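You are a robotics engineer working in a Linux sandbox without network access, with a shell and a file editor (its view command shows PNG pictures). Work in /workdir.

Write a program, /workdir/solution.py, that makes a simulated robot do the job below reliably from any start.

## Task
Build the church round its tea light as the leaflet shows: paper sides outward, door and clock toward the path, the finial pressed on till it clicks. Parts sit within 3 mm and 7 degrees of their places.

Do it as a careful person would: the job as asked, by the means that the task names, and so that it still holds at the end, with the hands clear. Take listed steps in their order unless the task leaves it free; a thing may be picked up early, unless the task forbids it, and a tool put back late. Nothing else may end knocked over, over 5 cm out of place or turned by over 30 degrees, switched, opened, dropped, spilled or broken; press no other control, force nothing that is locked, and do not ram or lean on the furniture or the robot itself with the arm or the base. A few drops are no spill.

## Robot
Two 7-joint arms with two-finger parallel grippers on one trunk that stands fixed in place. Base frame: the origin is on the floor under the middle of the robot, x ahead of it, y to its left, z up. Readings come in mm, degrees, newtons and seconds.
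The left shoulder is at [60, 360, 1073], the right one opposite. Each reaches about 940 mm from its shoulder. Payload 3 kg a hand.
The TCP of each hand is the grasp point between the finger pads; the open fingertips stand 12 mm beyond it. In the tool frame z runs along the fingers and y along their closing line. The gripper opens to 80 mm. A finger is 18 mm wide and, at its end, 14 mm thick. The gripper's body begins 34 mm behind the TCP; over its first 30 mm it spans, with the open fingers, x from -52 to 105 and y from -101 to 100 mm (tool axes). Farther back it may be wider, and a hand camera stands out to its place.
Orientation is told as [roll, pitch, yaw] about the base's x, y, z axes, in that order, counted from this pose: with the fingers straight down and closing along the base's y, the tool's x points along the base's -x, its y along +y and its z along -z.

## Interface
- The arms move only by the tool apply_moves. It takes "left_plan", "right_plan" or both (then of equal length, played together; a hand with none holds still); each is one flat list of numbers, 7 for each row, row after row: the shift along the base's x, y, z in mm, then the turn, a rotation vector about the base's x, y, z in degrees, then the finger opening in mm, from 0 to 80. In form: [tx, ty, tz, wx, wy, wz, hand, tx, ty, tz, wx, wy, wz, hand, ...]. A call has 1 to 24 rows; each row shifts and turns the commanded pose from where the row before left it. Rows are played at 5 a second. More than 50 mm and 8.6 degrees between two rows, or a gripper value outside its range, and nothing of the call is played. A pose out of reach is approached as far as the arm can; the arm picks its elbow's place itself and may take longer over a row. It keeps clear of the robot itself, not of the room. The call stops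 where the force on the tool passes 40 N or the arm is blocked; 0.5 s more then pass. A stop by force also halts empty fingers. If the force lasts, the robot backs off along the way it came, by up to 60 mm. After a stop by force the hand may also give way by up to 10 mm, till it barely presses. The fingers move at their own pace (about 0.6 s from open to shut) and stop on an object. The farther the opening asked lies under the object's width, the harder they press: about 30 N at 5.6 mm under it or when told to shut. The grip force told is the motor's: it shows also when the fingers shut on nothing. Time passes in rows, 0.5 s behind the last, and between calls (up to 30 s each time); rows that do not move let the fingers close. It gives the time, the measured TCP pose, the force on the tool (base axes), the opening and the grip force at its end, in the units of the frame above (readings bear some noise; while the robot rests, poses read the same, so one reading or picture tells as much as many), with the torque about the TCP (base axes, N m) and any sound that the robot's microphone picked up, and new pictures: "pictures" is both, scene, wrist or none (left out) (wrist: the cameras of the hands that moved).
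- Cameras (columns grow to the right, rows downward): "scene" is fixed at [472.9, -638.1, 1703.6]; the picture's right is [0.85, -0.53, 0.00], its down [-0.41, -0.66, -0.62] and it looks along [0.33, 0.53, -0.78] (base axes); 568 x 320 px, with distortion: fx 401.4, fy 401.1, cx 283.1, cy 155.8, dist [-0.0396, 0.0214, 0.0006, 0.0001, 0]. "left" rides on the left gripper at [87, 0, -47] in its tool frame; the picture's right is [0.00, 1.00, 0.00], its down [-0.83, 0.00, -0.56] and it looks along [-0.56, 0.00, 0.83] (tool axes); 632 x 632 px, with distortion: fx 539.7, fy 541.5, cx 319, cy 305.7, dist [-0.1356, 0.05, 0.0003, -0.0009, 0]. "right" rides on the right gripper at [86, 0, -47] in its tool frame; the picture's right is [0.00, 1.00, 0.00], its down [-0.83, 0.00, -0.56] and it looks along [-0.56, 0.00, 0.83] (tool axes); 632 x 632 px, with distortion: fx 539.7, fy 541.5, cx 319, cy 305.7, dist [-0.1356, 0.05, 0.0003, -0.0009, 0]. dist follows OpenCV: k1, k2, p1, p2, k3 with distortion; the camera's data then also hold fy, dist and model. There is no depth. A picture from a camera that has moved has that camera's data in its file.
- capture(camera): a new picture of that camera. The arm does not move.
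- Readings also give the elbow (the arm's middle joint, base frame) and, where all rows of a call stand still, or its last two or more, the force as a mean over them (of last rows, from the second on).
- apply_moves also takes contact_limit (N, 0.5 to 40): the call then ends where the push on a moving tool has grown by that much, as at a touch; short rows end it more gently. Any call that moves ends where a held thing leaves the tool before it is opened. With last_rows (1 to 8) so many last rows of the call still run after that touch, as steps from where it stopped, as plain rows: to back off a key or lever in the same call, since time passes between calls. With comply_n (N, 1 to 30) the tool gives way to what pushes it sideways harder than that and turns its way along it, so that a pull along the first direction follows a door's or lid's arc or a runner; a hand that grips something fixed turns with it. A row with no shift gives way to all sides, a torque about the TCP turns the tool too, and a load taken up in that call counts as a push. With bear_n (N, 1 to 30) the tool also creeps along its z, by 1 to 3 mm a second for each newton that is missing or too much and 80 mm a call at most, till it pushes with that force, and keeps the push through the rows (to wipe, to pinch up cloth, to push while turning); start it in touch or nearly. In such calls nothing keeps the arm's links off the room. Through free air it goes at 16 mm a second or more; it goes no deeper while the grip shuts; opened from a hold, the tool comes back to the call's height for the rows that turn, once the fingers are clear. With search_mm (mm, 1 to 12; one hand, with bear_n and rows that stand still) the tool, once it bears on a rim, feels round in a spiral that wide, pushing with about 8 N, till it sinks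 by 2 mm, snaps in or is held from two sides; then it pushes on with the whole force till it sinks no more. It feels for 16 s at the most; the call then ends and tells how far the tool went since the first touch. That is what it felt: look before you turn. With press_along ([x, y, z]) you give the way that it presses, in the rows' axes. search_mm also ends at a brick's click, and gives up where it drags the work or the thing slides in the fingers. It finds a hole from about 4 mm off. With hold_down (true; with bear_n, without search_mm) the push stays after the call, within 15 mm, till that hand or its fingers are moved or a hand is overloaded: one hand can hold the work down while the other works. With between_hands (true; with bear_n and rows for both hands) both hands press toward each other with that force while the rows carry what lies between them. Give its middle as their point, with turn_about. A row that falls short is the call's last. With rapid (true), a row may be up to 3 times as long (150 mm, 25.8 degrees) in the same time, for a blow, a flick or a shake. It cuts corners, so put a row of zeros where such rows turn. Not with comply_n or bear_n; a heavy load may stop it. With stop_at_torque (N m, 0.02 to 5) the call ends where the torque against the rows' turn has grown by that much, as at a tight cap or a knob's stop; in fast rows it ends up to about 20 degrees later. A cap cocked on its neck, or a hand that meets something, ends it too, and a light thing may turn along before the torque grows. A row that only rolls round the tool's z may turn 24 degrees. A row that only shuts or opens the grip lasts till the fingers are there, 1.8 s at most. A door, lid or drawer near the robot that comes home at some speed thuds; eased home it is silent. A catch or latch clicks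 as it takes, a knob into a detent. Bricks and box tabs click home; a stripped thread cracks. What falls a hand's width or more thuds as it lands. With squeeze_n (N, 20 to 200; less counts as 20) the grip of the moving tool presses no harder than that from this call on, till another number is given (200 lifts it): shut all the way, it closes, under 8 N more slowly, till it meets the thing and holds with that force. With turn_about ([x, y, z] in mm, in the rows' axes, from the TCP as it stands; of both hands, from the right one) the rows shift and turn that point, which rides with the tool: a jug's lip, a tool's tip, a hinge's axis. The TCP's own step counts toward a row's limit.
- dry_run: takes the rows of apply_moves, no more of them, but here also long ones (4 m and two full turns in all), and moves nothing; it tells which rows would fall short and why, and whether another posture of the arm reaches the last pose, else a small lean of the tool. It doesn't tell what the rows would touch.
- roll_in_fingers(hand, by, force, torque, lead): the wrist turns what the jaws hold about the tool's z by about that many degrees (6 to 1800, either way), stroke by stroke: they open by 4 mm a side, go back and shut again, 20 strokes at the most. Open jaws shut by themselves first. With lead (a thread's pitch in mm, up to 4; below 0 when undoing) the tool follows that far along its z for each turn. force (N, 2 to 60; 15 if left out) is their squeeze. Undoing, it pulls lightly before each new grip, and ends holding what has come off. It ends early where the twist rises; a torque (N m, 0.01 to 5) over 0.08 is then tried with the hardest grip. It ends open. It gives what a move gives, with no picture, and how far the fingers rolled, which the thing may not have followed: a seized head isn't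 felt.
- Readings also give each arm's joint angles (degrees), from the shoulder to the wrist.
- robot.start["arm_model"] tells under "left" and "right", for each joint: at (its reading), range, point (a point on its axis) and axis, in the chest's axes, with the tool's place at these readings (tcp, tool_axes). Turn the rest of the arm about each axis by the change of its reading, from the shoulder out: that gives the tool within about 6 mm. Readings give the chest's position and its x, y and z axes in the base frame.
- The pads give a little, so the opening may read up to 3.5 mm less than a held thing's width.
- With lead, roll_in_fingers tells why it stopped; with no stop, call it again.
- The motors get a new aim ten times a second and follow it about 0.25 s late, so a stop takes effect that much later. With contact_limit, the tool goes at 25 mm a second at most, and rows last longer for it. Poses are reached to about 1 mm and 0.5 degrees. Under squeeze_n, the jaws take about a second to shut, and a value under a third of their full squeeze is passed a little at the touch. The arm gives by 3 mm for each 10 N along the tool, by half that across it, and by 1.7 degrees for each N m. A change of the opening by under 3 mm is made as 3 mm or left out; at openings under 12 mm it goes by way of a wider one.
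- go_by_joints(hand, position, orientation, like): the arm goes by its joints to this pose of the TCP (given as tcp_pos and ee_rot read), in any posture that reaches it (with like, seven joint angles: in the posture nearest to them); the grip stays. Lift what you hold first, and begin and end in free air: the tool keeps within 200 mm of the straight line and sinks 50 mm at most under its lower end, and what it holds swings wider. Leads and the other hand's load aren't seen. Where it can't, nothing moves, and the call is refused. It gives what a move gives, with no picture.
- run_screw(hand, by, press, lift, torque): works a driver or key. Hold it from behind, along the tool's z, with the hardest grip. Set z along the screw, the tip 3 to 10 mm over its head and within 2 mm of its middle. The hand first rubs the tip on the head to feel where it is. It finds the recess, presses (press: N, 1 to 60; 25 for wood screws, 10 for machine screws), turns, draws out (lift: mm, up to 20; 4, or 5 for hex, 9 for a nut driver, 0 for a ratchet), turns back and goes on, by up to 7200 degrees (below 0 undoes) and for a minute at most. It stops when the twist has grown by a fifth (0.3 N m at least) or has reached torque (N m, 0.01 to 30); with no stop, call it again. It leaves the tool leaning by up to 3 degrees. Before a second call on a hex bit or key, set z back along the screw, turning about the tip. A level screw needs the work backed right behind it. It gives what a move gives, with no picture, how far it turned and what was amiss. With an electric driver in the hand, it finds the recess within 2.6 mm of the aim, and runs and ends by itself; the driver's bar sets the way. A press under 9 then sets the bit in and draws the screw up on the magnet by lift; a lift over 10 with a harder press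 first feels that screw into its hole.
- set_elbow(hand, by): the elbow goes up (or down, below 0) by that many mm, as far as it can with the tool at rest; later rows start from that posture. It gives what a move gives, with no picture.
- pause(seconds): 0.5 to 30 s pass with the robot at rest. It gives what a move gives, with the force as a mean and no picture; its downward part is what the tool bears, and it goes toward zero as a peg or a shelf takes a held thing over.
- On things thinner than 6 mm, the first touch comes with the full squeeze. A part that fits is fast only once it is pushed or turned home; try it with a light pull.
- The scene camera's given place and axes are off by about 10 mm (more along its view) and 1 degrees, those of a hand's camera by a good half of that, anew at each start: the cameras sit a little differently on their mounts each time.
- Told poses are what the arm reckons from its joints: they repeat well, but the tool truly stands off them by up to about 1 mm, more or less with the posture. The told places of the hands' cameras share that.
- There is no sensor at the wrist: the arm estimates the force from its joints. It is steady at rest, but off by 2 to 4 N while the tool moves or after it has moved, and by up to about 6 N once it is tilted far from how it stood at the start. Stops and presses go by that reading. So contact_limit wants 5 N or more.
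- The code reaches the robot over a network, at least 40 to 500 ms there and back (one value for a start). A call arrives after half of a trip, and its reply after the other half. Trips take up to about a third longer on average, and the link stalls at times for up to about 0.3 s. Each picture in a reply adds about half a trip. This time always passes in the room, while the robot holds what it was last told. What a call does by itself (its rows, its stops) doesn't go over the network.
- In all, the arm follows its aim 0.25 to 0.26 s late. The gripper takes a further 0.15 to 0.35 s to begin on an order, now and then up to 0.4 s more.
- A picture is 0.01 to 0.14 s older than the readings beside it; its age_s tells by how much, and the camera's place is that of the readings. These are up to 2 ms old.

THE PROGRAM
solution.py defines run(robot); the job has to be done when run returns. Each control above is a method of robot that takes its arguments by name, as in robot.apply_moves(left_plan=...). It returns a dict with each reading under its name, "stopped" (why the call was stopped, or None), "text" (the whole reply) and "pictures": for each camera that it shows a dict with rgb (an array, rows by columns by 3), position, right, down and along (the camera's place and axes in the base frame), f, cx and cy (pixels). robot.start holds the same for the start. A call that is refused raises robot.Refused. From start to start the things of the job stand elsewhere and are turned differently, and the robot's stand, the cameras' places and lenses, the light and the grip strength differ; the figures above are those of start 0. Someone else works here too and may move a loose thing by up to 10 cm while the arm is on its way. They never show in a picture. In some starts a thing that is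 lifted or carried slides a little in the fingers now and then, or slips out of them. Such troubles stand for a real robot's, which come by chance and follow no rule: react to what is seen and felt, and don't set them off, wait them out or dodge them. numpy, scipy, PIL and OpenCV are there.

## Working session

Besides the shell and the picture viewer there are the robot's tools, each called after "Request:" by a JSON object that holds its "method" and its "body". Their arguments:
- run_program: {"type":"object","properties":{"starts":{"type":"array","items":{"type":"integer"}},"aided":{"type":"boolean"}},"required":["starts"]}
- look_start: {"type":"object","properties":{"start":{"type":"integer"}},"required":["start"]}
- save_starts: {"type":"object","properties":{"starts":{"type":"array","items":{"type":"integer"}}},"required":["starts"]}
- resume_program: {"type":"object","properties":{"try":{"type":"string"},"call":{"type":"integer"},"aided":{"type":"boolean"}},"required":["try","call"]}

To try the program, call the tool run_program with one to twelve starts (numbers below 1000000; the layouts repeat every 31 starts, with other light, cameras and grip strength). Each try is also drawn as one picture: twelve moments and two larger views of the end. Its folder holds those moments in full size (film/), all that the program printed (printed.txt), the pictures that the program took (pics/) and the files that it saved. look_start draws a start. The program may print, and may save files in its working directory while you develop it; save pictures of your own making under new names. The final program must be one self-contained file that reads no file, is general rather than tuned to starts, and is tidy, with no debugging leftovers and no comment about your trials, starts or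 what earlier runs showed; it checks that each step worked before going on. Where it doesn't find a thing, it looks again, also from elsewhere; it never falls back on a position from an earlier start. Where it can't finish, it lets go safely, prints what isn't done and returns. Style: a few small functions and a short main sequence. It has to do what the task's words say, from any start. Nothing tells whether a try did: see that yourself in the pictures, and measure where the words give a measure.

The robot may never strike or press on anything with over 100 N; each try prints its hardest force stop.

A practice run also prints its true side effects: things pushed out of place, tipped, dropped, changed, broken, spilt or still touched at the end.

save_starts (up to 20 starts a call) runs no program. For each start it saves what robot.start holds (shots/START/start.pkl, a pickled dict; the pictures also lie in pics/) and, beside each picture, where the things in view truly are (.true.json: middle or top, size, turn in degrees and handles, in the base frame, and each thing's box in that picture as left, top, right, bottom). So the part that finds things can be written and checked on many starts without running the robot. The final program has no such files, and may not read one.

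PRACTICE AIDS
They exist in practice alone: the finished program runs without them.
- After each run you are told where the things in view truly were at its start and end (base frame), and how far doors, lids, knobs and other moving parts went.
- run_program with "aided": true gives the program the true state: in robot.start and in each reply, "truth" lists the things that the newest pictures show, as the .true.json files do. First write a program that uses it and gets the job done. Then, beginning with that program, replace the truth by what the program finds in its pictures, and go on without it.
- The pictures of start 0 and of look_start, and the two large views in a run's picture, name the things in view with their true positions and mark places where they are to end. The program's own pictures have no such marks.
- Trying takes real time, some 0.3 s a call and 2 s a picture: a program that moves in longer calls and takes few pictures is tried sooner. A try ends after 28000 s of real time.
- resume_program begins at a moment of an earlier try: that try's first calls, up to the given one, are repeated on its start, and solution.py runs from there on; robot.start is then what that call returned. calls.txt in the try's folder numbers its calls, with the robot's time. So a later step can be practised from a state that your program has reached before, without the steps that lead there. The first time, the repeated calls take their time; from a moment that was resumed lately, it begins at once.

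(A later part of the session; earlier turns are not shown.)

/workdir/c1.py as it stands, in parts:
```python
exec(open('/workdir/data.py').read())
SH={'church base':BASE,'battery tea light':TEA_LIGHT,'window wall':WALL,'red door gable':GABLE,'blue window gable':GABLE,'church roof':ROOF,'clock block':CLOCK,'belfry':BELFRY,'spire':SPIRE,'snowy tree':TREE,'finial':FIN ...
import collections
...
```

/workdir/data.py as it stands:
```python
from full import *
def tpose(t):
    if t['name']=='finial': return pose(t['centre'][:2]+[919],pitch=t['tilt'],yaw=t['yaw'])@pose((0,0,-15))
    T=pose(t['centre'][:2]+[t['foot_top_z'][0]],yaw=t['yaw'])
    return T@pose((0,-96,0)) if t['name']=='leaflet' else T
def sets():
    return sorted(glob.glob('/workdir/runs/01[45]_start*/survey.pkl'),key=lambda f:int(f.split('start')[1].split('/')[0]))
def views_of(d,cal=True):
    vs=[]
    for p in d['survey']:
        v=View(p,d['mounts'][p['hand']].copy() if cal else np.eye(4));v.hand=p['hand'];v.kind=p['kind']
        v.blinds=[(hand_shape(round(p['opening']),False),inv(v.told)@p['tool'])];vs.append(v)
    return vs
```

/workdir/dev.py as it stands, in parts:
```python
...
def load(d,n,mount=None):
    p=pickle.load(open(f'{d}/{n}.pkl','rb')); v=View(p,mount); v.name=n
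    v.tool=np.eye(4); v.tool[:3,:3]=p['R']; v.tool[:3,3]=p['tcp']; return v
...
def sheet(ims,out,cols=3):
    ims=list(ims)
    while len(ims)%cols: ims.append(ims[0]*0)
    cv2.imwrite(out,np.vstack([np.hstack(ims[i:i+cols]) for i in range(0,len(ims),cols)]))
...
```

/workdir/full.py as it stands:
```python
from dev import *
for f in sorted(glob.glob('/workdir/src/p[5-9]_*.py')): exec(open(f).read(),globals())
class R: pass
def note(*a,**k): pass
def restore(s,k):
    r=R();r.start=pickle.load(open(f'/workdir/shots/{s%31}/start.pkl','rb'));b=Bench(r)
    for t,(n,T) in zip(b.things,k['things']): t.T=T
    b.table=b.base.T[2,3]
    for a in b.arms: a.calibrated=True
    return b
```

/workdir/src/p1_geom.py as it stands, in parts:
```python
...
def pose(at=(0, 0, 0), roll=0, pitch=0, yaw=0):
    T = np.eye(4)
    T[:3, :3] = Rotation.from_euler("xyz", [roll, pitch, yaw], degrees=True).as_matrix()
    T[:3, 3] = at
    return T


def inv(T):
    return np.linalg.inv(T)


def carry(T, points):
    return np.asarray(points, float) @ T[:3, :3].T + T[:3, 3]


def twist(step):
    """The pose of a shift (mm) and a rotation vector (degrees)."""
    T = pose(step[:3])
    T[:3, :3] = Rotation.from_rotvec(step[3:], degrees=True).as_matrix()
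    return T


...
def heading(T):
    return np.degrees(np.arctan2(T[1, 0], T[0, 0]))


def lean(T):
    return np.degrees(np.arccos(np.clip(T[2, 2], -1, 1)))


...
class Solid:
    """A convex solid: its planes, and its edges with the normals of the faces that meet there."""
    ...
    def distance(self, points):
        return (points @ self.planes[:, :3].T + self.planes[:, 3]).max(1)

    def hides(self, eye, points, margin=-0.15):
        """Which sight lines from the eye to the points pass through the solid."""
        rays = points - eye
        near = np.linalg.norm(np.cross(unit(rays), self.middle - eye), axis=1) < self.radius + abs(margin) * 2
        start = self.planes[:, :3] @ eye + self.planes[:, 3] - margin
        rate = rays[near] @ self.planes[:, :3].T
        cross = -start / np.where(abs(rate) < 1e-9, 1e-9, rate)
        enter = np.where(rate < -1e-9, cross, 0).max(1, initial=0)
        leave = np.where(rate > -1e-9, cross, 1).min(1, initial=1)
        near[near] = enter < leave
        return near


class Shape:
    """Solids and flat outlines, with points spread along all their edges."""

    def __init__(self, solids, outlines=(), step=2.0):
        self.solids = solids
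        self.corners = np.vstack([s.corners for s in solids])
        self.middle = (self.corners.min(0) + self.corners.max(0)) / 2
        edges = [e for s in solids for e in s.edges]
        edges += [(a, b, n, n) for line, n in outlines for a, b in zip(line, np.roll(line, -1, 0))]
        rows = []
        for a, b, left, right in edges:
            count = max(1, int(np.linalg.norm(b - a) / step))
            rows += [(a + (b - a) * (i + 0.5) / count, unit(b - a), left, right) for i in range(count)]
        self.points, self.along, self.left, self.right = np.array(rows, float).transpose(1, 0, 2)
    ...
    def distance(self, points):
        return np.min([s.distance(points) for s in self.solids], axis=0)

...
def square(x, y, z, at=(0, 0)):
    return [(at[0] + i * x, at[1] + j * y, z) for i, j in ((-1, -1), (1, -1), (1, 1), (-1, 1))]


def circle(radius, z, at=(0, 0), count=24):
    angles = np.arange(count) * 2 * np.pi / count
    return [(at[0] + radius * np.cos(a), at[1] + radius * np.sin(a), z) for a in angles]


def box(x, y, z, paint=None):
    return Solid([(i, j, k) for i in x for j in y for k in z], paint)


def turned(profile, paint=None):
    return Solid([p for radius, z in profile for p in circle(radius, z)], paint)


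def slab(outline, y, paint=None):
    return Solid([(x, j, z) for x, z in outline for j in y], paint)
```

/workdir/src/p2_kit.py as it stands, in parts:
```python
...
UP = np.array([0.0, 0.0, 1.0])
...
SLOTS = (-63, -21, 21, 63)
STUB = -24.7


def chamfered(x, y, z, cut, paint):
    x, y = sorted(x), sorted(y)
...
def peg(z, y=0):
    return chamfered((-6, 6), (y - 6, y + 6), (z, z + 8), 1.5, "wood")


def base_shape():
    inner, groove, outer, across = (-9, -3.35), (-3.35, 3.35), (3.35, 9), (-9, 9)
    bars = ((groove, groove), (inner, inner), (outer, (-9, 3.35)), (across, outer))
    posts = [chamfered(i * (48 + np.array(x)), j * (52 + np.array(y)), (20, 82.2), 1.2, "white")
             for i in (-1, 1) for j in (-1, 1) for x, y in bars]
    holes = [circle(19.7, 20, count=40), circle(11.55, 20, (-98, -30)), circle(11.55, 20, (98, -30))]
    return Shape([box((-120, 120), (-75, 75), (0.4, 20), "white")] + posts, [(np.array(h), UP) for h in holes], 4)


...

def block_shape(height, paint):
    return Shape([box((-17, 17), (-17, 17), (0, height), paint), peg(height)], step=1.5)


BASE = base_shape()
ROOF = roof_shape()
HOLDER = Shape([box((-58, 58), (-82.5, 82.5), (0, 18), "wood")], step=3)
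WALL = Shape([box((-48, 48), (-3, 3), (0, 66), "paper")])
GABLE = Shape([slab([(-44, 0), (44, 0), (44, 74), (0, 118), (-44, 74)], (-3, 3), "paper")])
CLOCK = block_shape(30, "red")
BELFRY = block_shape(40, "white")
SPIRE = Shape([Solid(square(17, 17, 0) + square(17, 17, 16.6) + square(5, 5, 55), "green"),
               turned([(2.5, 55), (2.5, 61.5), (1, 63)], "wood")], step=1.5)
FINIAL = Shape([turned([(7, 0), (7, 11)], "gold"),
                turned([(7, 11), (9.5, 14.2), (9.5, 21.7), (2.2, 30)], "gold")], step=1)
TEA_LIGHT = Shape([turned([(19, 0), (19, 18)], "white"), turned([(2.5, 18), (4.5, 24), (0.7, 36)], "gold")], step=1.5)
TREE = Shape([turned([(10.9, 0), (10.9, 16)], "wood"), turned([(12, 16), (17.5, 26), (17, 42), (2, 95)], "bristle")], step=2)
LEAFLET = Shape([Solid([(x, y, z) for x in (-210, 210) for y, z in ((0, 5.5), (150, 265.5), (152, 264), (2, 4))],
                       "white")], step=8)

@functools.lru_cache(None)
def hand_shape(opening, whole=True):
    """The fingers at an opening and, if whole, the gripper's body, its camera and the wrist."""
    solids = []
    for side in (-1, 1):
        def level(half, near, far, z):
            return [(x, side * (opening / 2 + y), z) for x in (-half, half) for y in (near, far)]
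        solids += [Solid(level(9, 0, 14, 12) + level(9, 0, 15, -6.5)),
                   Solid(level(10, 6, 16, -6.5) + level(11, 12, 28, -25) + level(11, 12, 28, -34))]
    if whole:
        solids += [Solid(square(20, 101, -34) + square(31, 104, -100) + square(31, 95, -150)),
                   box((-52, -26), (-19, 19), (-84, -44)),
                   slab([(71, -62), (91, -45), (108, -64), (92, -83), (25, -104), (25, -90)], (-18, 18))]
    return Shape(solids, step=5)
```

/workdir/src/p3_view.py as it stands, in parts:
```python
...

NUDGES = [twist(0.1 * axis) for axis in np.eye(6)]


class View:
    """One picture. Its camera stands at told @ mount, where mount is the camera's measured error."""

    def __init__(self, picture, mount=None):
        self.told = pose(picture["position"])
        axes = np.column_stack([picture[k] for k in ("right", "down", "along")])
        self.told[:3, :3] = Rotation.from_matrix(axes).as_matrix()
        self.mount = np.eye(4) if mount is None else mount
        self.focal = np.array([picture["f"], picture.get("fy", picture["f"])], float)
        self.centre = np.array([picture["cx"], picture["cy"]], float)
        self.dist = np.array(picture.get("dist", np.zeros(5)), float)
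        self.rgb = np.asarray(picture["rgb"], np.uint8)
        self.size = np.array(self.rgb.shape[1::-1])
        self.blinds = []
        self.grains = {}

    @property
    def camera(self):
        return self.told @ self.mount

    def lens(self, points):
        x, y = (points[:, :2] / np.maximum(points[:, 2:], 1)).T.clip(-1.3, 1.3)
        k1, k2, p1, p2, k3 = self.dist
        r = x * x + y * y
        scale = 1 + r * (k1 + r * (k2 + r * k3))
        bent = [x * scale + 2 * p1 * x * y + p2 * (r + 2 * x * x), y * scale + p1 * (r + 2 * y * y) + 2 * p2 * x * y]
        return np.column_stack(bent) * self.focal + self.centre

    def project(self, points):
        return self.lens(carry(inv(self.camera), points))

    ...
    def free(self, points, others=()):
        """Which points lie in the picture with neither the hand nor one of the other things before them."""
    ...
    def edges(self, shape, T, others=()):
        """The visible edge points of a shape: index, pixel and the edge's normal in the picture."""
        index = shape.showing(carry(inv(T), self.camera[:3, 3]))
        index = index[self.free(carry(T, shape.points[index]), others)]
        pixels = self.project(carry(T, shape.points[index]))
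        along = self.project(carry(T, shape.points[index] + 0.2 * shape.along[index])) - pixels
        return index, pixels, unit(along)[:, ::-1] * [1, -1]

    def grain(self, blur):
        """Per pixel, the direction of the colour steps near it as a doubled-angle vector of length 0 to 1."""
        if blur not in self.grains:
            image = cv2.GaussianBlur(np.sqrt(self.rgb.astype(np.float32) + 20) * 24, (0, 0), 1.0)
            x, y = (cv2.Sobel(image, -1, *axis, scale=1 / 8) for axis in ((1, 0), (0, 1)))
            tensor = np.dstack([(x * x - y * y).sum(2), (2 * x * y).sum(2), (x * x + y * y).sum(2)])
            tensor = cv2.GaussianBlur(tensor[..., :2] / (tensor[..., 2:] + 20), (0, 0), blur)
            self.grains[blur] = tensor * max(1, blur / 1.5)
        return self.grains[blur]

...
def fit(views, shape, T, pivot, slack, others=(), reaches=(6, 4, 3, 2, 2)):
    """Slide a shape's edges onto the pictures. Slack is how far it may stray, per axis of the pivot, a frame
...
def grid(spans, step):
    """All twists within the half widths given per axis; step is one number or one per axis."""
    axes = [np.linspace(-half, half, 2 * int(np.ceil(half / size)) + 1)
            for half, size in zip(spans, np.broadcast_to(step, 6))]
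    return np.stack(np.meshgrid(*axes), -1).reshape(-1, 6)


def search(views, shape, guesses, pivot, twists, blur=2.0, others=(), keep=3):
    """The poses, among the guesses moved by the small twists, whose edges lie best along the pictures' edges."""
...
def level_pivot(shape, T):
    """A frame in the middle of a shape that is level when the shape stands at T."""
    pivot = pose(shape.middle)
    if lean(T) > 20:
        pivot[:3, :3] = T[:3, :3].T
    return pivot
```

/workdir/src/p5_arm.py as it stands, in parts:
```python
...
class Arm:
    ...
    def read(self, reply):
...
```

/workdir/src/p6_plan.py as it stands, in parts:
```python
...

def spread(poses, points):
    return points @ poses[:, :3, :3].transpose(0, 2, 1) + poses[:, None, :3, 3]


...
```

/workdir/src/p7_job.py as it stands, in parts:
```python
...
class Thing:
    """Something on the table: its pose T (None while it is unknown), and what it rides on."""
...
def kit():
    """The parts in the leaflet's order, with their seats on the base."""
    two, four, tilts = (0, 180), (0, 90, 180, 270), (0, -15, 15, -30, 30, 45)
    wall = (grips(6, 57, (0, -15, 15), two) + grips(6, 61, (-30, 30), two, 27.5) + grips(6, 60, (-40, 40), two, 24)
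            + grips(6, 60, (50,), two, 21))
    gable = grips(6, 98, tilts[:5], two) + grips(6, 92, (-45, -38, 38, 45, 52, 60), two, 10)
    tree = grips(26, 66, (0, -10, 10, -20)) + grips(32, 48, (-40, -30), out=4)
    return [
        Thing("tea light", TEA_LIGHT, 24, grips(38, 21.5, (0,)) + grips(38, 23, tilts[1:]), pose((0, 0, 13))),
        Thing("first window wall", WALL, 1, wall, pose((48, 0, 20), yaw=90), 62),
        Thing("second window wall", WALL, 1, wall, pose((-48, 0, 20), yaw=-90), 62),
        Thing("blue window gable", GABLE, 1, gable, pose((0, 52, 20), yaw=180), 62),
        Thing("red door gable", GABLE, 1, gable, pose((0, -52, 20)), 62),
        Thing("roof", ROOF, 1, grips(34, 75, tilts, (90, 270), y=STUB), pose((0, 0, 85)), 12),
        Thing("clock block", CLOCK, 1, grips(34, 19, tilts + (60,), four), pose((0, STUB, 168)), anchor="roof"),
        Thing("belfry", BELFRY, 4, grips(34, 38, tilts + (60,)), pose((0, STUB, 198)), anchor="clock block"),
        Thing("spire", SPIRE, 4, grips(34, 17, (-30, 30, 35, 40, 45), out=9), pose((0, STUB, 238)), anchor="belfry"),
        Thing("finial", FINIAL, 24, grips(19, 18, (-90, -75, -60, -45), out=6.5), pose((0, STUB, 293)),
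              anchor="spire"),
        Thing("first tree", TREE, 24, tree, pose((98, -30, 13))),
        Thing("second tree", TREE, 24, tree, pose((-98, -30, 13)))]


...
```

View /workdir/my/a.png

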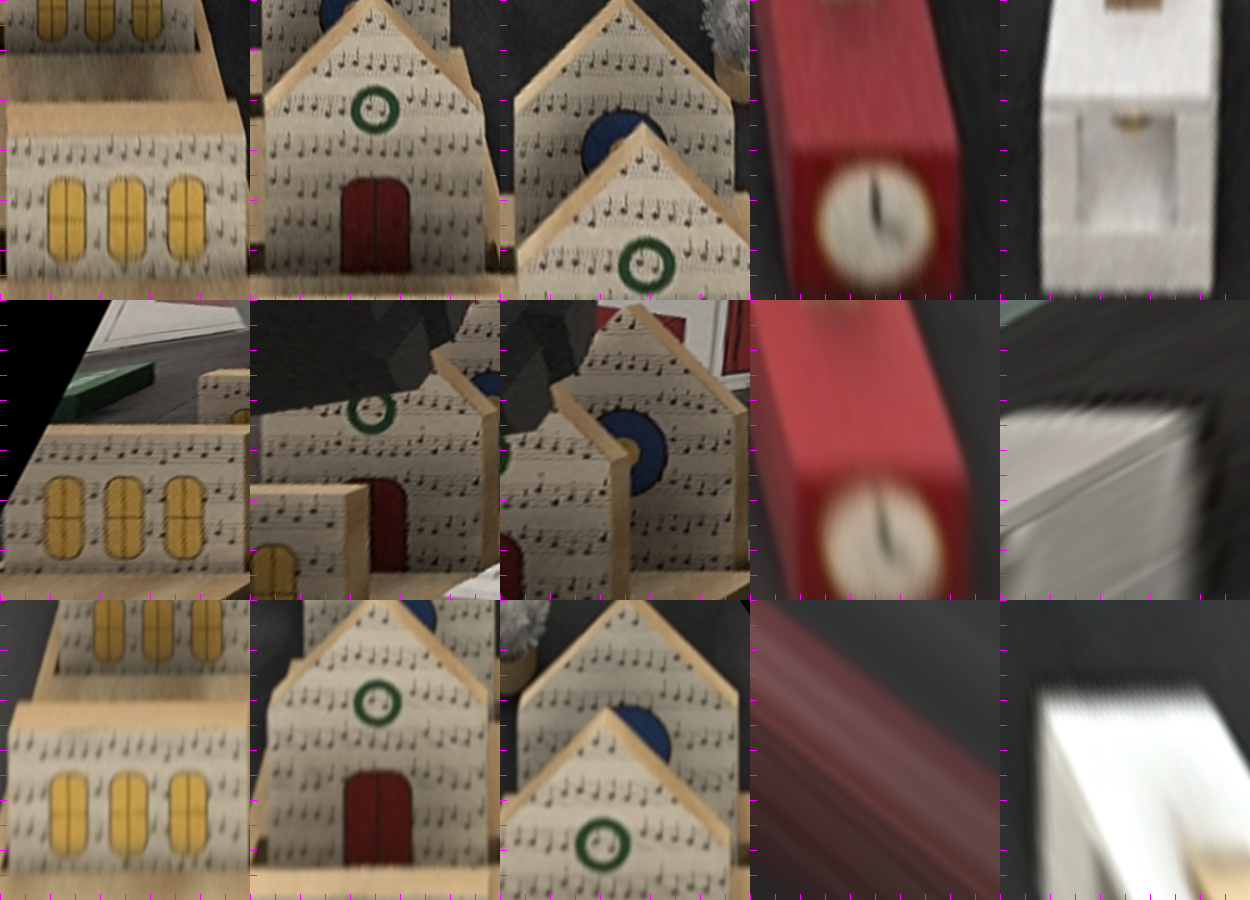

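```bash
cd /workdir && cp -r src src_old && python3 - <<'E'
import re
s=open('src/p1_geom.py').read()
# skin moves here; shapes get painted dots
s=s.replace('''class Shape:
    """Solids and flat outlines, with points spread along all their edges."""

    def __init__(self, solids, outlines=(), step=2.0):
        self.solids = solids
''','''@functools.lru_cache(None)
def skin(solid, step):
    """Points spread over a solid's faces."""
    points = []
    for corners in solid.triangles:
        count = int(np.linalg.norm(corners - np.roll(corners, 1, 0), axis=1).max() / step * 1.5) + 1
        shares = [(i, j, count - i - j) for i in range(count + 1) for j in range(count + 1 - i)]
        points.append(np.array(shares) @ corners / count)
    points = np.vstack([solid.corners] + points)
    return points[np.unique(np.floor(points / step + 0.5), axis=0, return_index=True)[1]]


def skins(solids, step):
    return np.vstack([skin(solid, step) for solid in solids])


class Shape:
    """Solids and flat outlines, with points spread along all their edges. Marks are solids that repaint the skin."""

    def __init__(self, solids, outlines=(), marks=(), step=2.0):
        self.solids, self.marks, self.step, self.paint = solids, list(marks), step, solids[0].paint
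''')
s=s.replace('''    def hides(self, eye, points, margin=-0.15):
        return np.any(''','''    @functools.cached_property
    def dots(self):
        """Points on the skin, by paint."""
        points = skins(self.solids, 1.5 * self.step)
        paints = np.array([s.paint for s in self.solids for _ in skin(s, 1.5 * self.step)], object)
        for mark in self.marks:
            paints[mark.distance(points) < 0] = mark.paint
        return {paint: points[paints == paint] for paint in dict.fromkeys(paints)}

    def hides(self, eye, points, margin=-0.15):
        return np.any(''')
s+='''

def dial(radius, z):
    return [(x, z + y) for x, y, _ in circle(radius, 0)]
'''
open('src/p1_geom.py','w').write(s)
s=open('src/p6_plan.py').read()
a=s.index('@functools.lru_cache(None)\ndef skin');b=s.index('def spread')
open('src/p6_plan.py','w').write(s[:a]+s[b:])
s=open('src/p2_kit.py').read()
s=s.replace('''    return Shape([box((-120, 120), (-75, 75), (0.4, 20), "white")] + posts, [(np.array(h), UP) for h in holes], 4)''',
'''    return Shape([box((-120, 120), (-75, 75), (0.4, 20), "white")] + posts, [(np.array(h), UP) for h in holes],
                 [Solid([(x, y, z + i) for x, y, z in hole for i in (-1, 1)], "wood") for hole in holes], 4)''')
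s=s.replace('''def block_shape(height, paint):
    return Shape([box((-17, 17), (-17, 17), (0, height), paint), peg(height)], step=1.5)
''','''def block_shape(height, paint, marks=()):
    return Shape([box((-17, 17), (-17, 17), (0, height), paint), peg(height)], marks=marks, step=1.5)


def wall_shape(outline, marks):
    return Shape([slab(outline, (-3, 3), "wood")], marks=[slab(outline, PAPER, "paper")] + marks)
''')
s=s.replace('''WALL = Shape([box((-48, 48), (-3, 3), (0, 66), "paper")])
GABLE = Shape([slab([(-44, 0), (44, 0), (44, 74), (0, 118), (-44, 74)], (-3, 3), "paper")])
CLOCK = block_shape(30, "red")
''','''WALL = wall_shape([(-48, 0), (48, 0), (48, 66), (-48, 66)], [box((x - 7, x + 7), PAPER, (17, 47), "gold") for x in (-24, 0, 24)])
DOOR_GABLE = wall_shape(GABLE, [box((-13, 13), PAPER, (0, 47), "red")])
BLUE_GABLE = wall_shape(GABLE, [slab(dial(16, 59), PAPER, "blue"), slab(dial(6, 59), PAPER, "gold")])
CLOCK = block_shape(30, "red", [slab(dial(11, 15.5), (-18, -16), "paper")])
''')
s=s.replace('STUB = -24.7\n','STUB = -24.7\nPAPER = (-4, -2.9)\nGABLE = [(-44, 0), (44, 0), (44, 74), (0, 118), (-44, 74)]\n')
s=s.replace('''TREE = Shape([turned([(10.9, 0), (10.9, 16)], "wood"), turned([(12, 16), (17.5, 26), (17, 42), (2, 95)], "bristle")], step=2)''',
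'''TREE = Shape([turned([(12, 16), (17.5, 26), (17, 42), (2, 95)], "bristle"), turned([(10.9, 0), (10.9, 16)], "wood")])''')
open('src/p2_kit.py','w').write(s)
s=open('src/p7_job.py').read()
s=s.replace('Thing("blue window gable", GABLE','Thing("blue window gable", BLUE_GABLE').replace('Thing("red door gable", GABLE','Thing("red door gable", DOOR_GABLE')
open('src/p7_job.py','w').write(s)
s=open('src/p3_view.py').read()
s=s.replace('''        self.grains = {}
''','''        self.grains, self.tints = {}, {}
''')
s=s.replace('''    def grain(self, blur):''','''    def cover(self, placed):
        """The pixels that placed shapes take up."""
        mask = np.zeros(self.rgb.shape[:2], np.uint8)
        for shape, T in placed:
            for solid in shape.solids:
                corners = carry(inv(self.camera) @ T, solid.corners)
                if corners[:, 2].min() > 1:
                    cv2.fillConvexPoly(mask, cv2.convexHull(np.rint(self.lens(corners)).astype(np.int32)), 1)
        return mask

    def vacant(self, others):
        """The pixels well clear of the hand and the other things."""
        taken = self.cover([(s, self.told @ H) for s, H in self.blinds] + list(others))
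        return cv2.dilate(taken, np.ones((7, 7), np.uint8)) == 0

    @functools.cached_property
    def colours(self):
        """Per pixel, the logarithms of redness, blueness and brightness against the dark counter."""
        image = cv2.GaussianBlur(self.rgb.astype(np.float32), (0, 0), 1) + 8
        level = image.mean(2)
        image = np.log(image / np.median(image[level <= np.percentile(level, 40)], axis=0))
        return np.dstack([image[..., 0] - image[..., 1], image[..., 2] - image[..., 1], image.max(2)])

    def tint(self, paint):
        """Per pixel, how well it matches a paint, from 0 to 1."""
        if paint not in self.tints:
            low, high = np.array(PAINTS[paint], np.float32).T
            miss = np.maximum(low - self.colours, self.colours - high).clip(0) / np.float32([0.04, 0.05, 0.2])
            self.tints[paint] = np.exp(-np.square(miss).sum(2))
            if paint == "bristle":
                level = self.colours[..., 2]
                rough = cv2.medianBlur(abs(level - cv2.GaussianBlur(level, (0, 0), 2.5)), 5)
                self.tints[paint] *= np.clip(cv2.GaussianBlur(rough, (0, 0), 2) / 0.02 - 0.4, 0, 1)
        return self.tints[paint]

    def grain(self, blur):''')
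s=s.replace('''NUDGES = [twist(0.1 * axis) for axis in np.eye(6)]
''','''NUDGES = [twist(0.1 * axis) for axis in np.eye(6)]
PAINTS = {"white": ((-0.04, 0.05), (-0.1, 0.05), (0.9, 9)),
          "paper": ((-0.01, 0.07), (-0.16, -0.02), (0.5, 9)),
          "wood": ((0.08, 0.25), (-0.36, -0.17), (0.2, 9)),
          "gold": ((0.08, 0.3), (-1.3, -0.42), (0.1, 9)),
          "red": ((0.45, 1.3), (-0.15, 0.15), (-0.1, 9)),
          "green": ((-0.55, -0.28), (-0.25, -0.08), (0.1, 9)),
          "blue": ((-0.6, -0.1), (0.2, 0.9), (-0.2, 9)),
          "bristle": ((-0.05, 0.07), (-0.1, 0.03), (0.45, 1.25))}
''')
open('src/p3_view.py','w').write(s)
E
cat > src/p4_find.py <<'E'
# ---------------------------------------------------------------- finding things

CELL = 4.0


def spots(views, shape, rest, centre, radius, others, count):
    """The places near centre, a point on the table, where a patch of the shape's paint and size stands out."""
    corners = carry(rest, shape.corners)
    middle = carry(rest, shape.middle)
    half = (np.ptp(corners[:, :2], axis=0) / 2).clip(9, None) / CELL
    ticks = np.arange(-radius, radius + 1, CELL)
    cells = np.stack(np.meshgrid(ticks, ticks, [min(middle[2], 35 if half.max() < 10 else 18)]), -1)[:, :, 0] + centre
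    tint, seen = np.zeros((2, len(ticks), len(ticks)), np.float32)
    for view in views:
        pixels = view.project(cells.reshape(-1, 3)).reshape(*tint.shape, 2).astype(np.float32)
        vacant = view.vacant(others).astype(np.float32)
        tint += cv2.remap(view.tint(shape.paint) * vacant, pixels, None, cv2.INTER_LINEAR)
        seen += cv2.remap(vacant, pixels, None, cv2.INTER_LINEAR)
    tint, seen = tint / np.maximum(seen, 1), np.minimum(seen, 1)

    def mean(kernel):
        kernel = (kernel / kernel.sum()).astype(np.float32)
        total, weight = (cv2.filter2D(image, -1, kernel, borderType=cv2.BORDER_CONSTANT) for image in (tint, seen))
        return total / (weight + 0.1)

    span, score = np.arange(-int(np.hypot(*half)) - 6, int(np.hypot(*half)) + 7), 0
    for yaw in range(0, 180, 10 if half.max() > 10 else 180):
        local = np.stack(np.meshgrid(span, span), -1) @ pose(yaw=yaw)[:2, :2]
        out = (abs(local) - half).max(2) if half.max() > 10 else np.linalg.norm(local, axis=2) - half.mean()
        score = np.maximum(score, mean(out < 0) - mean((out > 1.5) & (out < 5)))
    peaks = np.argwhere((score == cv2.dilate(score, np.ones((9, 9), np.uint8))) & (score > 0.1))
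    peaks = sorted(peaks.tolist(), key=lambda peak: -score[tuple(peak)])[:count]
    return [np.r_[cells[tuple(peak)][:2], centre[2]] for peak in peaks]


def best_views(views, point, others, count=3):
    """The views that show a point best: near, unhidden and well inside the picture."""
    def merit(view):
        margin = (view.size / 2 - abs(view.project(point[None])[0] - view.size / 2)).min()
        return min(margin, 90) * (0.2 + view.free(point[None], others)[0]) / np.linalg.norm(view.camera[:3, 3] - point)
    return sorted((view for view in views if merit(view) > 0), key=lambda view: -merit(view))[:count]


def likeness(views, shape, T, others):
    """How well the paints show on a shape standing at T, less how much its paint shows round it."""
    matches, halo = collections.defaultdict(list), []
    for view in views:
        for paint, dots in shape.dots.items():
            dots = carry(T, dots[~shape.hides(carry(inv(T), view.camera[:3, 3]), dots)])
            x, y = np.rint(view.project(dots[view.free(dots, others)])).astype(int).T
            matches[paint] += view.tint(paint)[y, x].tolist()
        away = cv2.distanceTransform(1 - view.cover([(shape, T)]), cv2.DIST_L2, 3)
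        halo += view.tint(shape.paint)[(away > 4) & (away < 12) & view.vacant(others)].tolist()
    weights = {paint: len(match) ** 0.25 for paint, match in matches.items() if len(match) > 5}
    inside = sum(weight * np.mean(matches[paint]) for paint, weight in weights.items()) / (sum(weights.values()) + 0.1)
    return inside - sum(halo) / (len(halo) + 20)


def locate(views, shape, guesses, others, spans, slack=(3, 3, 0.3, 0.01, 0.01, 3)):
    """The best pose within spans (per axis of a level frame) of the guesses, and its merit, from 0 to about 1."""
    pivot, coarse = level_pivot(shape, guesses[0]), max(1, max(spans[:3]) / 8)
    degree = np.degrees(1.5 * coarse / np.linalg.norm(shape.corners[:, :2] - shape.middle[:2], axis=1).max())
    twists = grid(spans, (coarse, coarse, 2 * coarse, degree, degree, degree))
    found = []
    for T in search(views, shape, guesses, pivot, twists, 1 + coarse, others, 4):
        T, share = fit(views, shape, T, pivot, slack, others)
        found.append(((share + likeness(views, shape, T, others)) / 2, T))
    return max(found, key=lambda pair: pair[0])


def find(views, shape, rests, turns, centre, radius, others, rise=0, count=3):
    """Poses of a shape lying in one of its rests near centre, with their merits, the best first."""
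    found = []
    for spot in spots(views, shape, rests[0], centre, radius, others, count):
        near = best_views(views, spot + carry(rests[0], shape.middle)[2] * UP, others)
        for rest in rests if near else ():
            size, whole = np.ptp(shape.corners, axis=0).max(), 360 if lean(rest) > 20 else 360 / turns
            step = 0 if whole < 20 else 30 if size < 70 else 15
            middle = pose(-carry(rest, shape.middle) * [1, 1, 0]) @ rest
            guesses = [pose(spot, yaw=yaw) @ middle for yaw in np.arange(0, whole, step or 360)]
            span = np.clip(size / 5, 10, 24)
            found.append(locate(near, shape, guesses, others, (span, span, rise, 0, 0, step / 2),
                                (3, 3, 0.3 + rise / 4, 0.01, 0.01, 3)))
    return sorted(found, key=lambda pair: -pair[0])
E
sed -i "s/'red door gable':GABLE,'blue window gable':GABLE/'red door gable':DOOR_GABLE,'blue window gable':BLUE_GABLE/" c1.py
cat > d1.py <<'E'
exec(open('/workdir/data.py').read())
import time
SH={'church base':(BASE,1),'wall holder':(HOLDER,2),'church roof':(ROOF,1),'clock block':(CLOCK,4),'spire':(SPIRE,4),'battery tea light':(TEA_LIGHT,24),'belfry':(BELFRY,4),'finial':(FINIAL,24),'snowy tree':(TREE,24)}
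ALL={**{k:v[0] for k,v in SH.items()},'window wall':WALL,'red door gable':DOOR_GABLE,'blue window gable':BLUE_GABLE,'leaflet':LEAFLET}
LIE=pose((0,0,9),pitch=94)@pose((0,0,-15))
names=sys.argv[1].split(',');which=[int(a) for a in sys.argv[2:]]
for f in sets():
    s=int(f.split('start')[1].split('/')[0])
    if which and s not in which: continue
    d=pickle.load(open(f,'rb'));vs=views_of(d);line=f'{s}'
    for n,(sh,turns) in SH.items():
        if not any(k in n for k in names): continue
        order=list(SH);known=order[:order.index(n)]+(['window wall','red door gable','blue window gable'] if order.index(n)>1 else [])
        others=[(ALL[t['name']],tpose(t)) for t in d['truth'] if t['name'] in known]
        t0=time.time();r=find(vs,sh,[LIE,np.eye(4)] if sh is FINIAL else [np.eye(4)],turns,np.array([400,0,910.]),900,others,count=4)
        tr=[t for t in d['truth'] if t['name']==n];line+=f' | {n.split()[-1]} {time.time()-t0:.1f}s'
        for m,T in r[:4]:
            e=min(((carry(T,sh.middle)-t['centre'])[:2] for t in tr),key=np.linalg.norm);w=360/turns
            line+=f' {m:.2f}'+(f'({e[0]:.1f},{e[1]:.1f}'+(f',{(heading(T)-tr[0]["yaw"]+w/2)%w-w/2:.0f})' if turns<20 else ')') if np.linalg.norm(e)<15 else 'x')
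    print(line,flush=True)
E
python3 d1.py base,holder,roof,clock,spire,tea,belfry,finial,tree 31 32 50
```

```text
31 | base 6.9s 0.88(0.6,0.4,0) 0.18x 0.16x 0.13x | holder 3.2s 0.71(1.1,0.5,0) 0.57x 0.27x 0.25x | roof 6.7s 0.78(0.5,3.0,-0) 0.39x 0.35x 0.34x | block 2.5s 0.81(1.2,3.7,0) 0.30x 0.12x 0.00x | spire 2.4s 0.86(1.0,3.0,1) 0.34x 0.28x 0.27x | light 1.6s 0.73(1.1,2.3) 0.35x 0.34x 0.17x | belfry 1.7s 0.33x 0.23x 0.17x 0.06x | finial 3.6s 0.79(1.1,3.1) 0.50(-4.0,7.0) 0.47x 0.47x | tree 2.7s 0.62(0.0,0.1) 0.15x 0.11x 0.02x
32 | base 6.5s 0.81(-1.3,-0.3,0) 0.14x -0.03x -0.06x | holder 2.7s 0.69(-1.9,-1.2,0) 0.56x 0.33x | roof 5.5s 0.84(-2.0,0.0,0) 0.47x 0.43x 0.42x | block 2.8s 0.83(-2.1,-0.9,0) 0.13x 0.09x 0.08x | spire 2.6s 0.81(-2.2,0.2,1) 0.31x 0.24x 0.17x | light 1.5s 0.81(-1.5,-0.7) 0.34x 0.32x 0.19x | belfry 2.3s 0.29x 0.29x 0.25x 0.23x | finial 3.1s 0.77(-1.5,0.6) 0.54(-2.4,0.2) 0.50x 0.49x | tree 2.5s 0.65(-2.7,-2.1) 0.27x
50 | base 7.5s 0.77(0.4,-1.2,-0) 0.31x 0.25x | holder 3.6s 0.83(0.3,-0.8,0) 0.37x 0.24x 0.22x | roof 7.6s 0.84(-0.8,-0.7,-1) 0.36x 0.13x 0.13x | block 2.6s 0.56(-3.3,3.7,0) 0.22x 0.16x 0.14x | spire 2.4s 0.78(-0.4,-0.8,-0) 0.25x 0.25x 0.08x | light 1.7s 0.84(-0.5,-0.7) 0.52x 0.35x 0.31x | belfry 1.9s 0.90x 0.20x 0.16x 0.12x | finial 4.1s 0.76(-1.2,-0.7) 0.54(-0.9,-3.3) 0.23x 0.16x | tree 1.4s 0.85(0.6,-2.0) 0.84(-0.2,-1.1)
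```

```bash
cd /workdir && cat > d2.py <<'E'
exec(open('/workdir/data.py').read())
f=[f for f in sets() if f'start{sys.argv[1]}/' in f][0];d=pickle.load(open(f,'rb'));vs=views_of(d)
print([(t['name'],t['centre']) for t in d['truth'] if t['name'] in('belfry','snowy tree')])
ims=[]
for i in map(int,sys.argv[3:]):
    v=vs[i];ims.append(np.ascontiguousarray(v.rgb[::-1,::-1,::-1]))
    for p in sys.argv[2].split(','): ims.append(np.dstack([v.tint(p)[::-1,::-1]*255]*3).astype(np.uint8))
sheet([cv2.resize(i,(420,420),interpolation=cv2.INTER_AREA) for i in ims],'my/a.png',len(sys.argv[2].split(','))+1)
E
python3 d2.py 31 white,bristle 1 3 4
```

```text
[('belfry', [632.0, -359.0, 934.0]), ('snowy tree', [682.0, 354.0, 957.0]), ('snowy tree', [753.0, 300.0, 957.0])]
```

View /workdir/my/a.png

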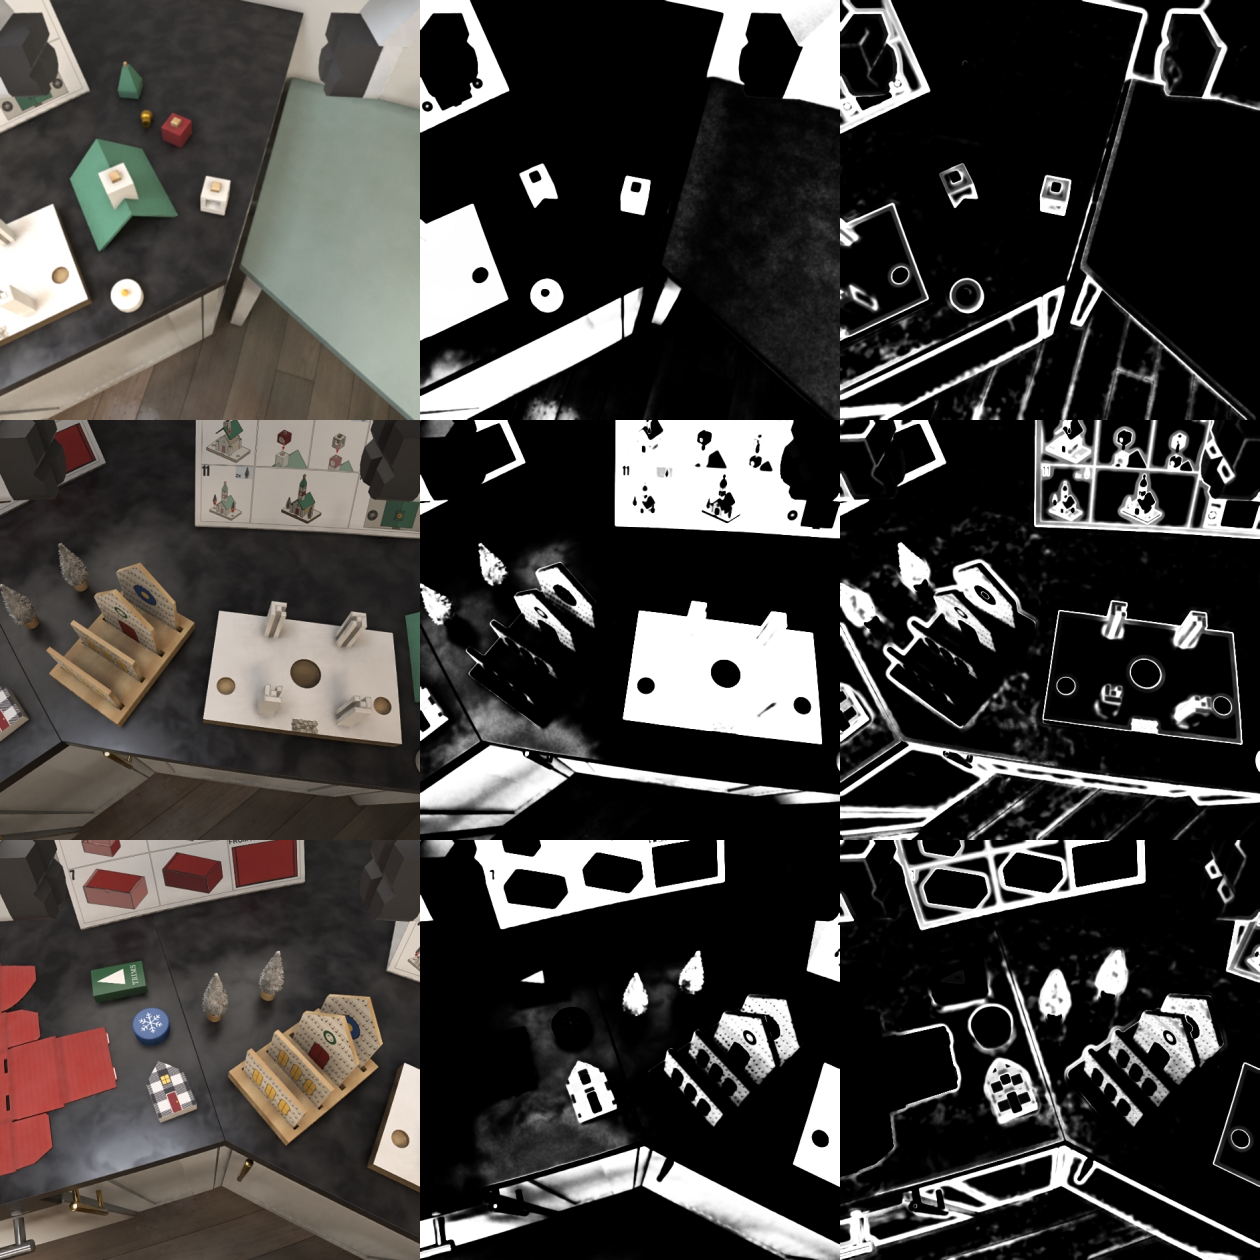

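```bash
cd /workdir && python3 - <<'E'
s=open('src/p4_find.py').read()
s=s.replace('''        seen += cv2.remap(vacant, pixels, None, cv2.INTER_LINEAR)
    tint, seen = tint / np.maximum(seen, 1), np.minimum(seen, 1)

    def mean(kernel):
        kernel = (kernel / kernel.sum()).astype(np.float32)
        total, weight = (cv2.filter2D(image, -1, kernel, borderType=cv2.BORDER_CONSTANT) for image in (tint, seen))
        return total / (weight + 0.1)
''','''        seen += cv2.remap(vacant, pixels, None, cv2.INTER_LINEAR)
    tint = (tint + 0.1) / (seen + 0.25)

    def mean(kernel):
        return cv2.filter2D(tint, -1, kernel / kernel.sum())
''')
s=s.replace('''        vacant = view.vacant(others).astype(np.float32)
''','''        pixels[np.linalg.norm(cells - view.camera[:3, 3], axis=2) > 750] = -9
        vacant = view.vacant(others).astype(np.float32)
''')
open('src/p4_find.py','w').write(s)
s=open('d1.py').read()
s=s.replace("else 'x')","else f'x{T[0,3]:.0f},{T[1,3]:.0f}' if m>.45 else 'x')")
open('d1.py','w').write(s)
E
python3 d1.py belfry,tree 31 32 50 33 34
```

```text
31 | belfry 4.3s 0.80(1.7,2.3,-0) 0.21x 0.14x 0.12x | tree 3.0s 0.62(0.0,0.1) 0.15x 0.15x 0.08x
32 | belfry 3.7s 0.29x 0.22x 0.20x 0.20x | tree 3.0s 0.65(-2.7,-2.1) 0.58(-1.9,-1.7) 0.21x 0.17x
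33 | belfry 4.0s 0.88(-1.2,0.1,-0) 0.25x 0.19x 0.15x | tree 2.8s 0.68(0.6,-0.8) 0.19x 0.17x 0.14x
34 | belfry 3.7s 0.81(0.8,-0.3,-0) 0.20x 0.18x 0.16x | tree 2.5s 0.80(0.2,0.7) 0.70(0.8,-0.0) 0.23x 0.15x
50 | belfry 2.7s 0.23x 0.20x 0.16x 0.12x | tree 1.9s 0.85(0.6,-2.0) 0.84(-0.2,-1.1) 0.23x 0.15x
```

```bash
cd /workdir && cat > d3.py <<'E'
exec(open('/workdir/d1.py').read().split('names=')[0])
src=open('/workdir/src/p4_find.py').read().replace('    peaks = np.argwhere(','    globals()["DBG"]=(tint,score,cells)\n    peaks = np.argwhere(');exec(src)
ims=[]
for a in sys.argv[1:]:
    s,k=a.split(':');n=[n for n in ALL if k in n][0];f=[f for f in sets() if f'start{s}/' in f][0];d=pickle.load(open(f,'rb'));vs=views_of(d)
    order=list(SH)+['leaflet'];known=order[:order.index(n)]+(['window wall','red door gable','blue window gable'] if order.index(n)>1 else [])
    others=[(ALL[t['name']],tpose(t)) for t in d['truth'] if t['name'] in known]
    sp=spots(vs,ALL[n],np.eye(4),np.array([400,0,910.]),900,others,6)
    for m in DBG[:2]:
        im=np.dstack([m.clip(0,1)*255]*3).astype(np.uint8)
        for p in sp: cv2.circle(im,(int((p[0]+500)/4),int((p[1]+900)/4)),10,(0,0,255))
        for t in d['truth']:
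            if t['name']==n: cv2.circle(im,(int((t['centre'][0]+500)/4),int((t['centre'][1]+900)/4)),14,(0,255,0))
        ims.append(im[:,130:].transpose(1,0,2)[::-1,::-1].copy())
sheet(ims,'my/a.png',2)
E
python3 d3.py 32:belfry 50:belfry 31:tree
```

```text
(no output)
```

View /workdir/my/a.png

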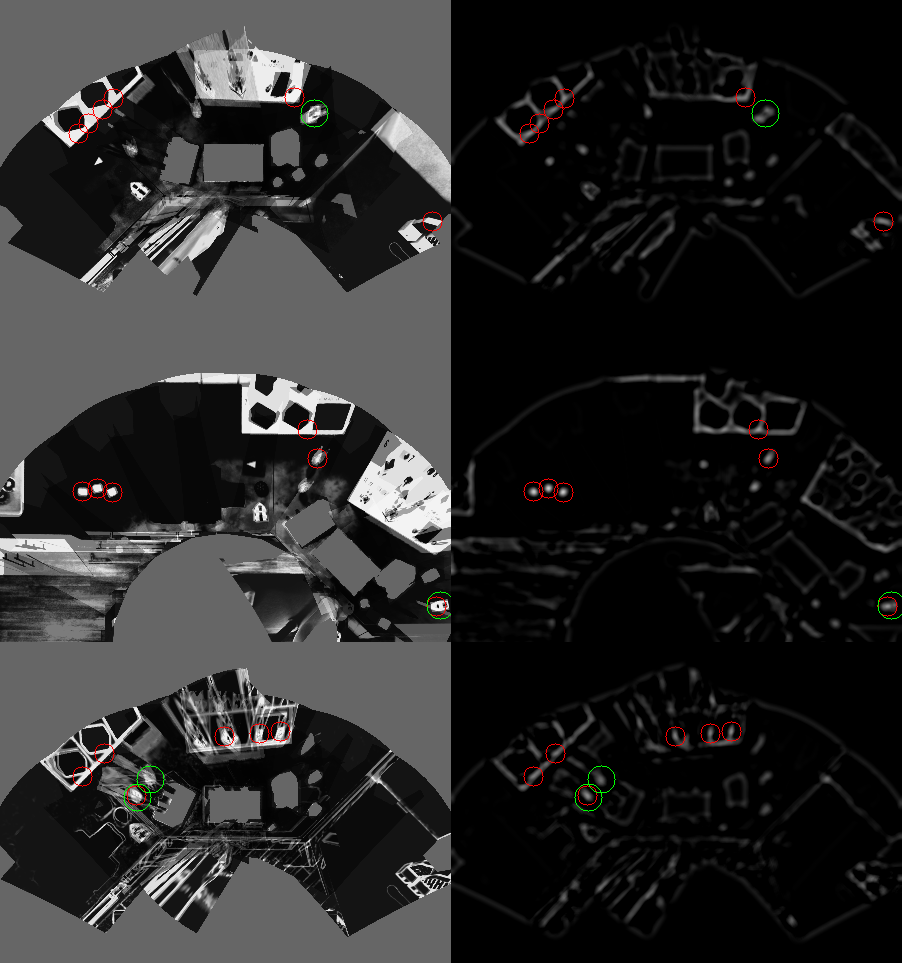

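```bash
cd /workdir && sed -i 's/mean((out > 1.5) \& (out < 5))/mean((out > 2) \& (out < 6))/; s/- 6, int(np.hypot(\*half)) + 7/- 7, int(np.hypot(*half)) + 8/' src/p4_find.py && cat > d4.py <<'E'
exec(open('/workdir/d1.py').read().split('names=')[0])
LT={31:(1005,-52,-84),32:(1021,-94,-92),33:(1027,-30,-82),34:(1025,-17,-100),35:(992,-34,-88),36:(954,-9,-76),37:(1018,1,-93),38:(975,-45,-82),39:(1030,-12,-105),41:(1044,-25,-72),42:(977,7,-102),46:(1052,-45,-83),50:(565,-726,-121),81:(565,-726,-121)}
ims=[]
for f in sets():
    s=int(f.split('start')[1].split('/')[0])
    if len(sys.argv)>1 and str(s) not in sys.argv: continue
    d=pickle.load(open(f,'rb'));vs=[v for v in views_of(d,False) if v.kind!='cal' and (v.kind!=48 or s%31==19)];B=d['base'];t0=time.time()
    r=find(vs,LEAFLET,[np.eye(4)],1,B[:3,3],860,[(BASE,B)],count=4)
    print(s,LT.get(s),f'{time.time()-t0:.1f}',*[f'{m:.2f}{carry(T,[0,96,0])[:2].round()}{heading(T):.0f}' for m,T in r],flush=True)
E
python3 d4.py 31 32 33 34 39 50
```

```text
31 (1005, -52, -84) 2.9 0.68[1008.  -43.]-84 0.54[997.  20.]-85 0.47[1001.   20.]-85
32 (1021, -94, -92) 2.2 0.66[1017.  -98.]-92 0.57[1021.  -41.]-92
33 (1027, -30, -82) 3.3 0.60[1000.   29.]-83 0.49[1035.  -35.]-82 0.46[1018.  -32.]-87 0.45[1000.   29.]-83
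34 (1025, -17, -100) 2.1 0.75[1023.  -24.]-101 0.70[1009.  -57.]-100 0.68[1039.   62.]-101
39 (1030, -12, -105) 2.8 0.74[1035.    1.]-106 0.59[1027.  -28.]-106 0.36[1020.  103.]-87
50 (565, -726, -121) 3.9 0.73[ 570. -726.]-122 0.55[ 615. -649.]-122 0.49[ 547. -760.]-122 0.41[ 738. -683.]151
```

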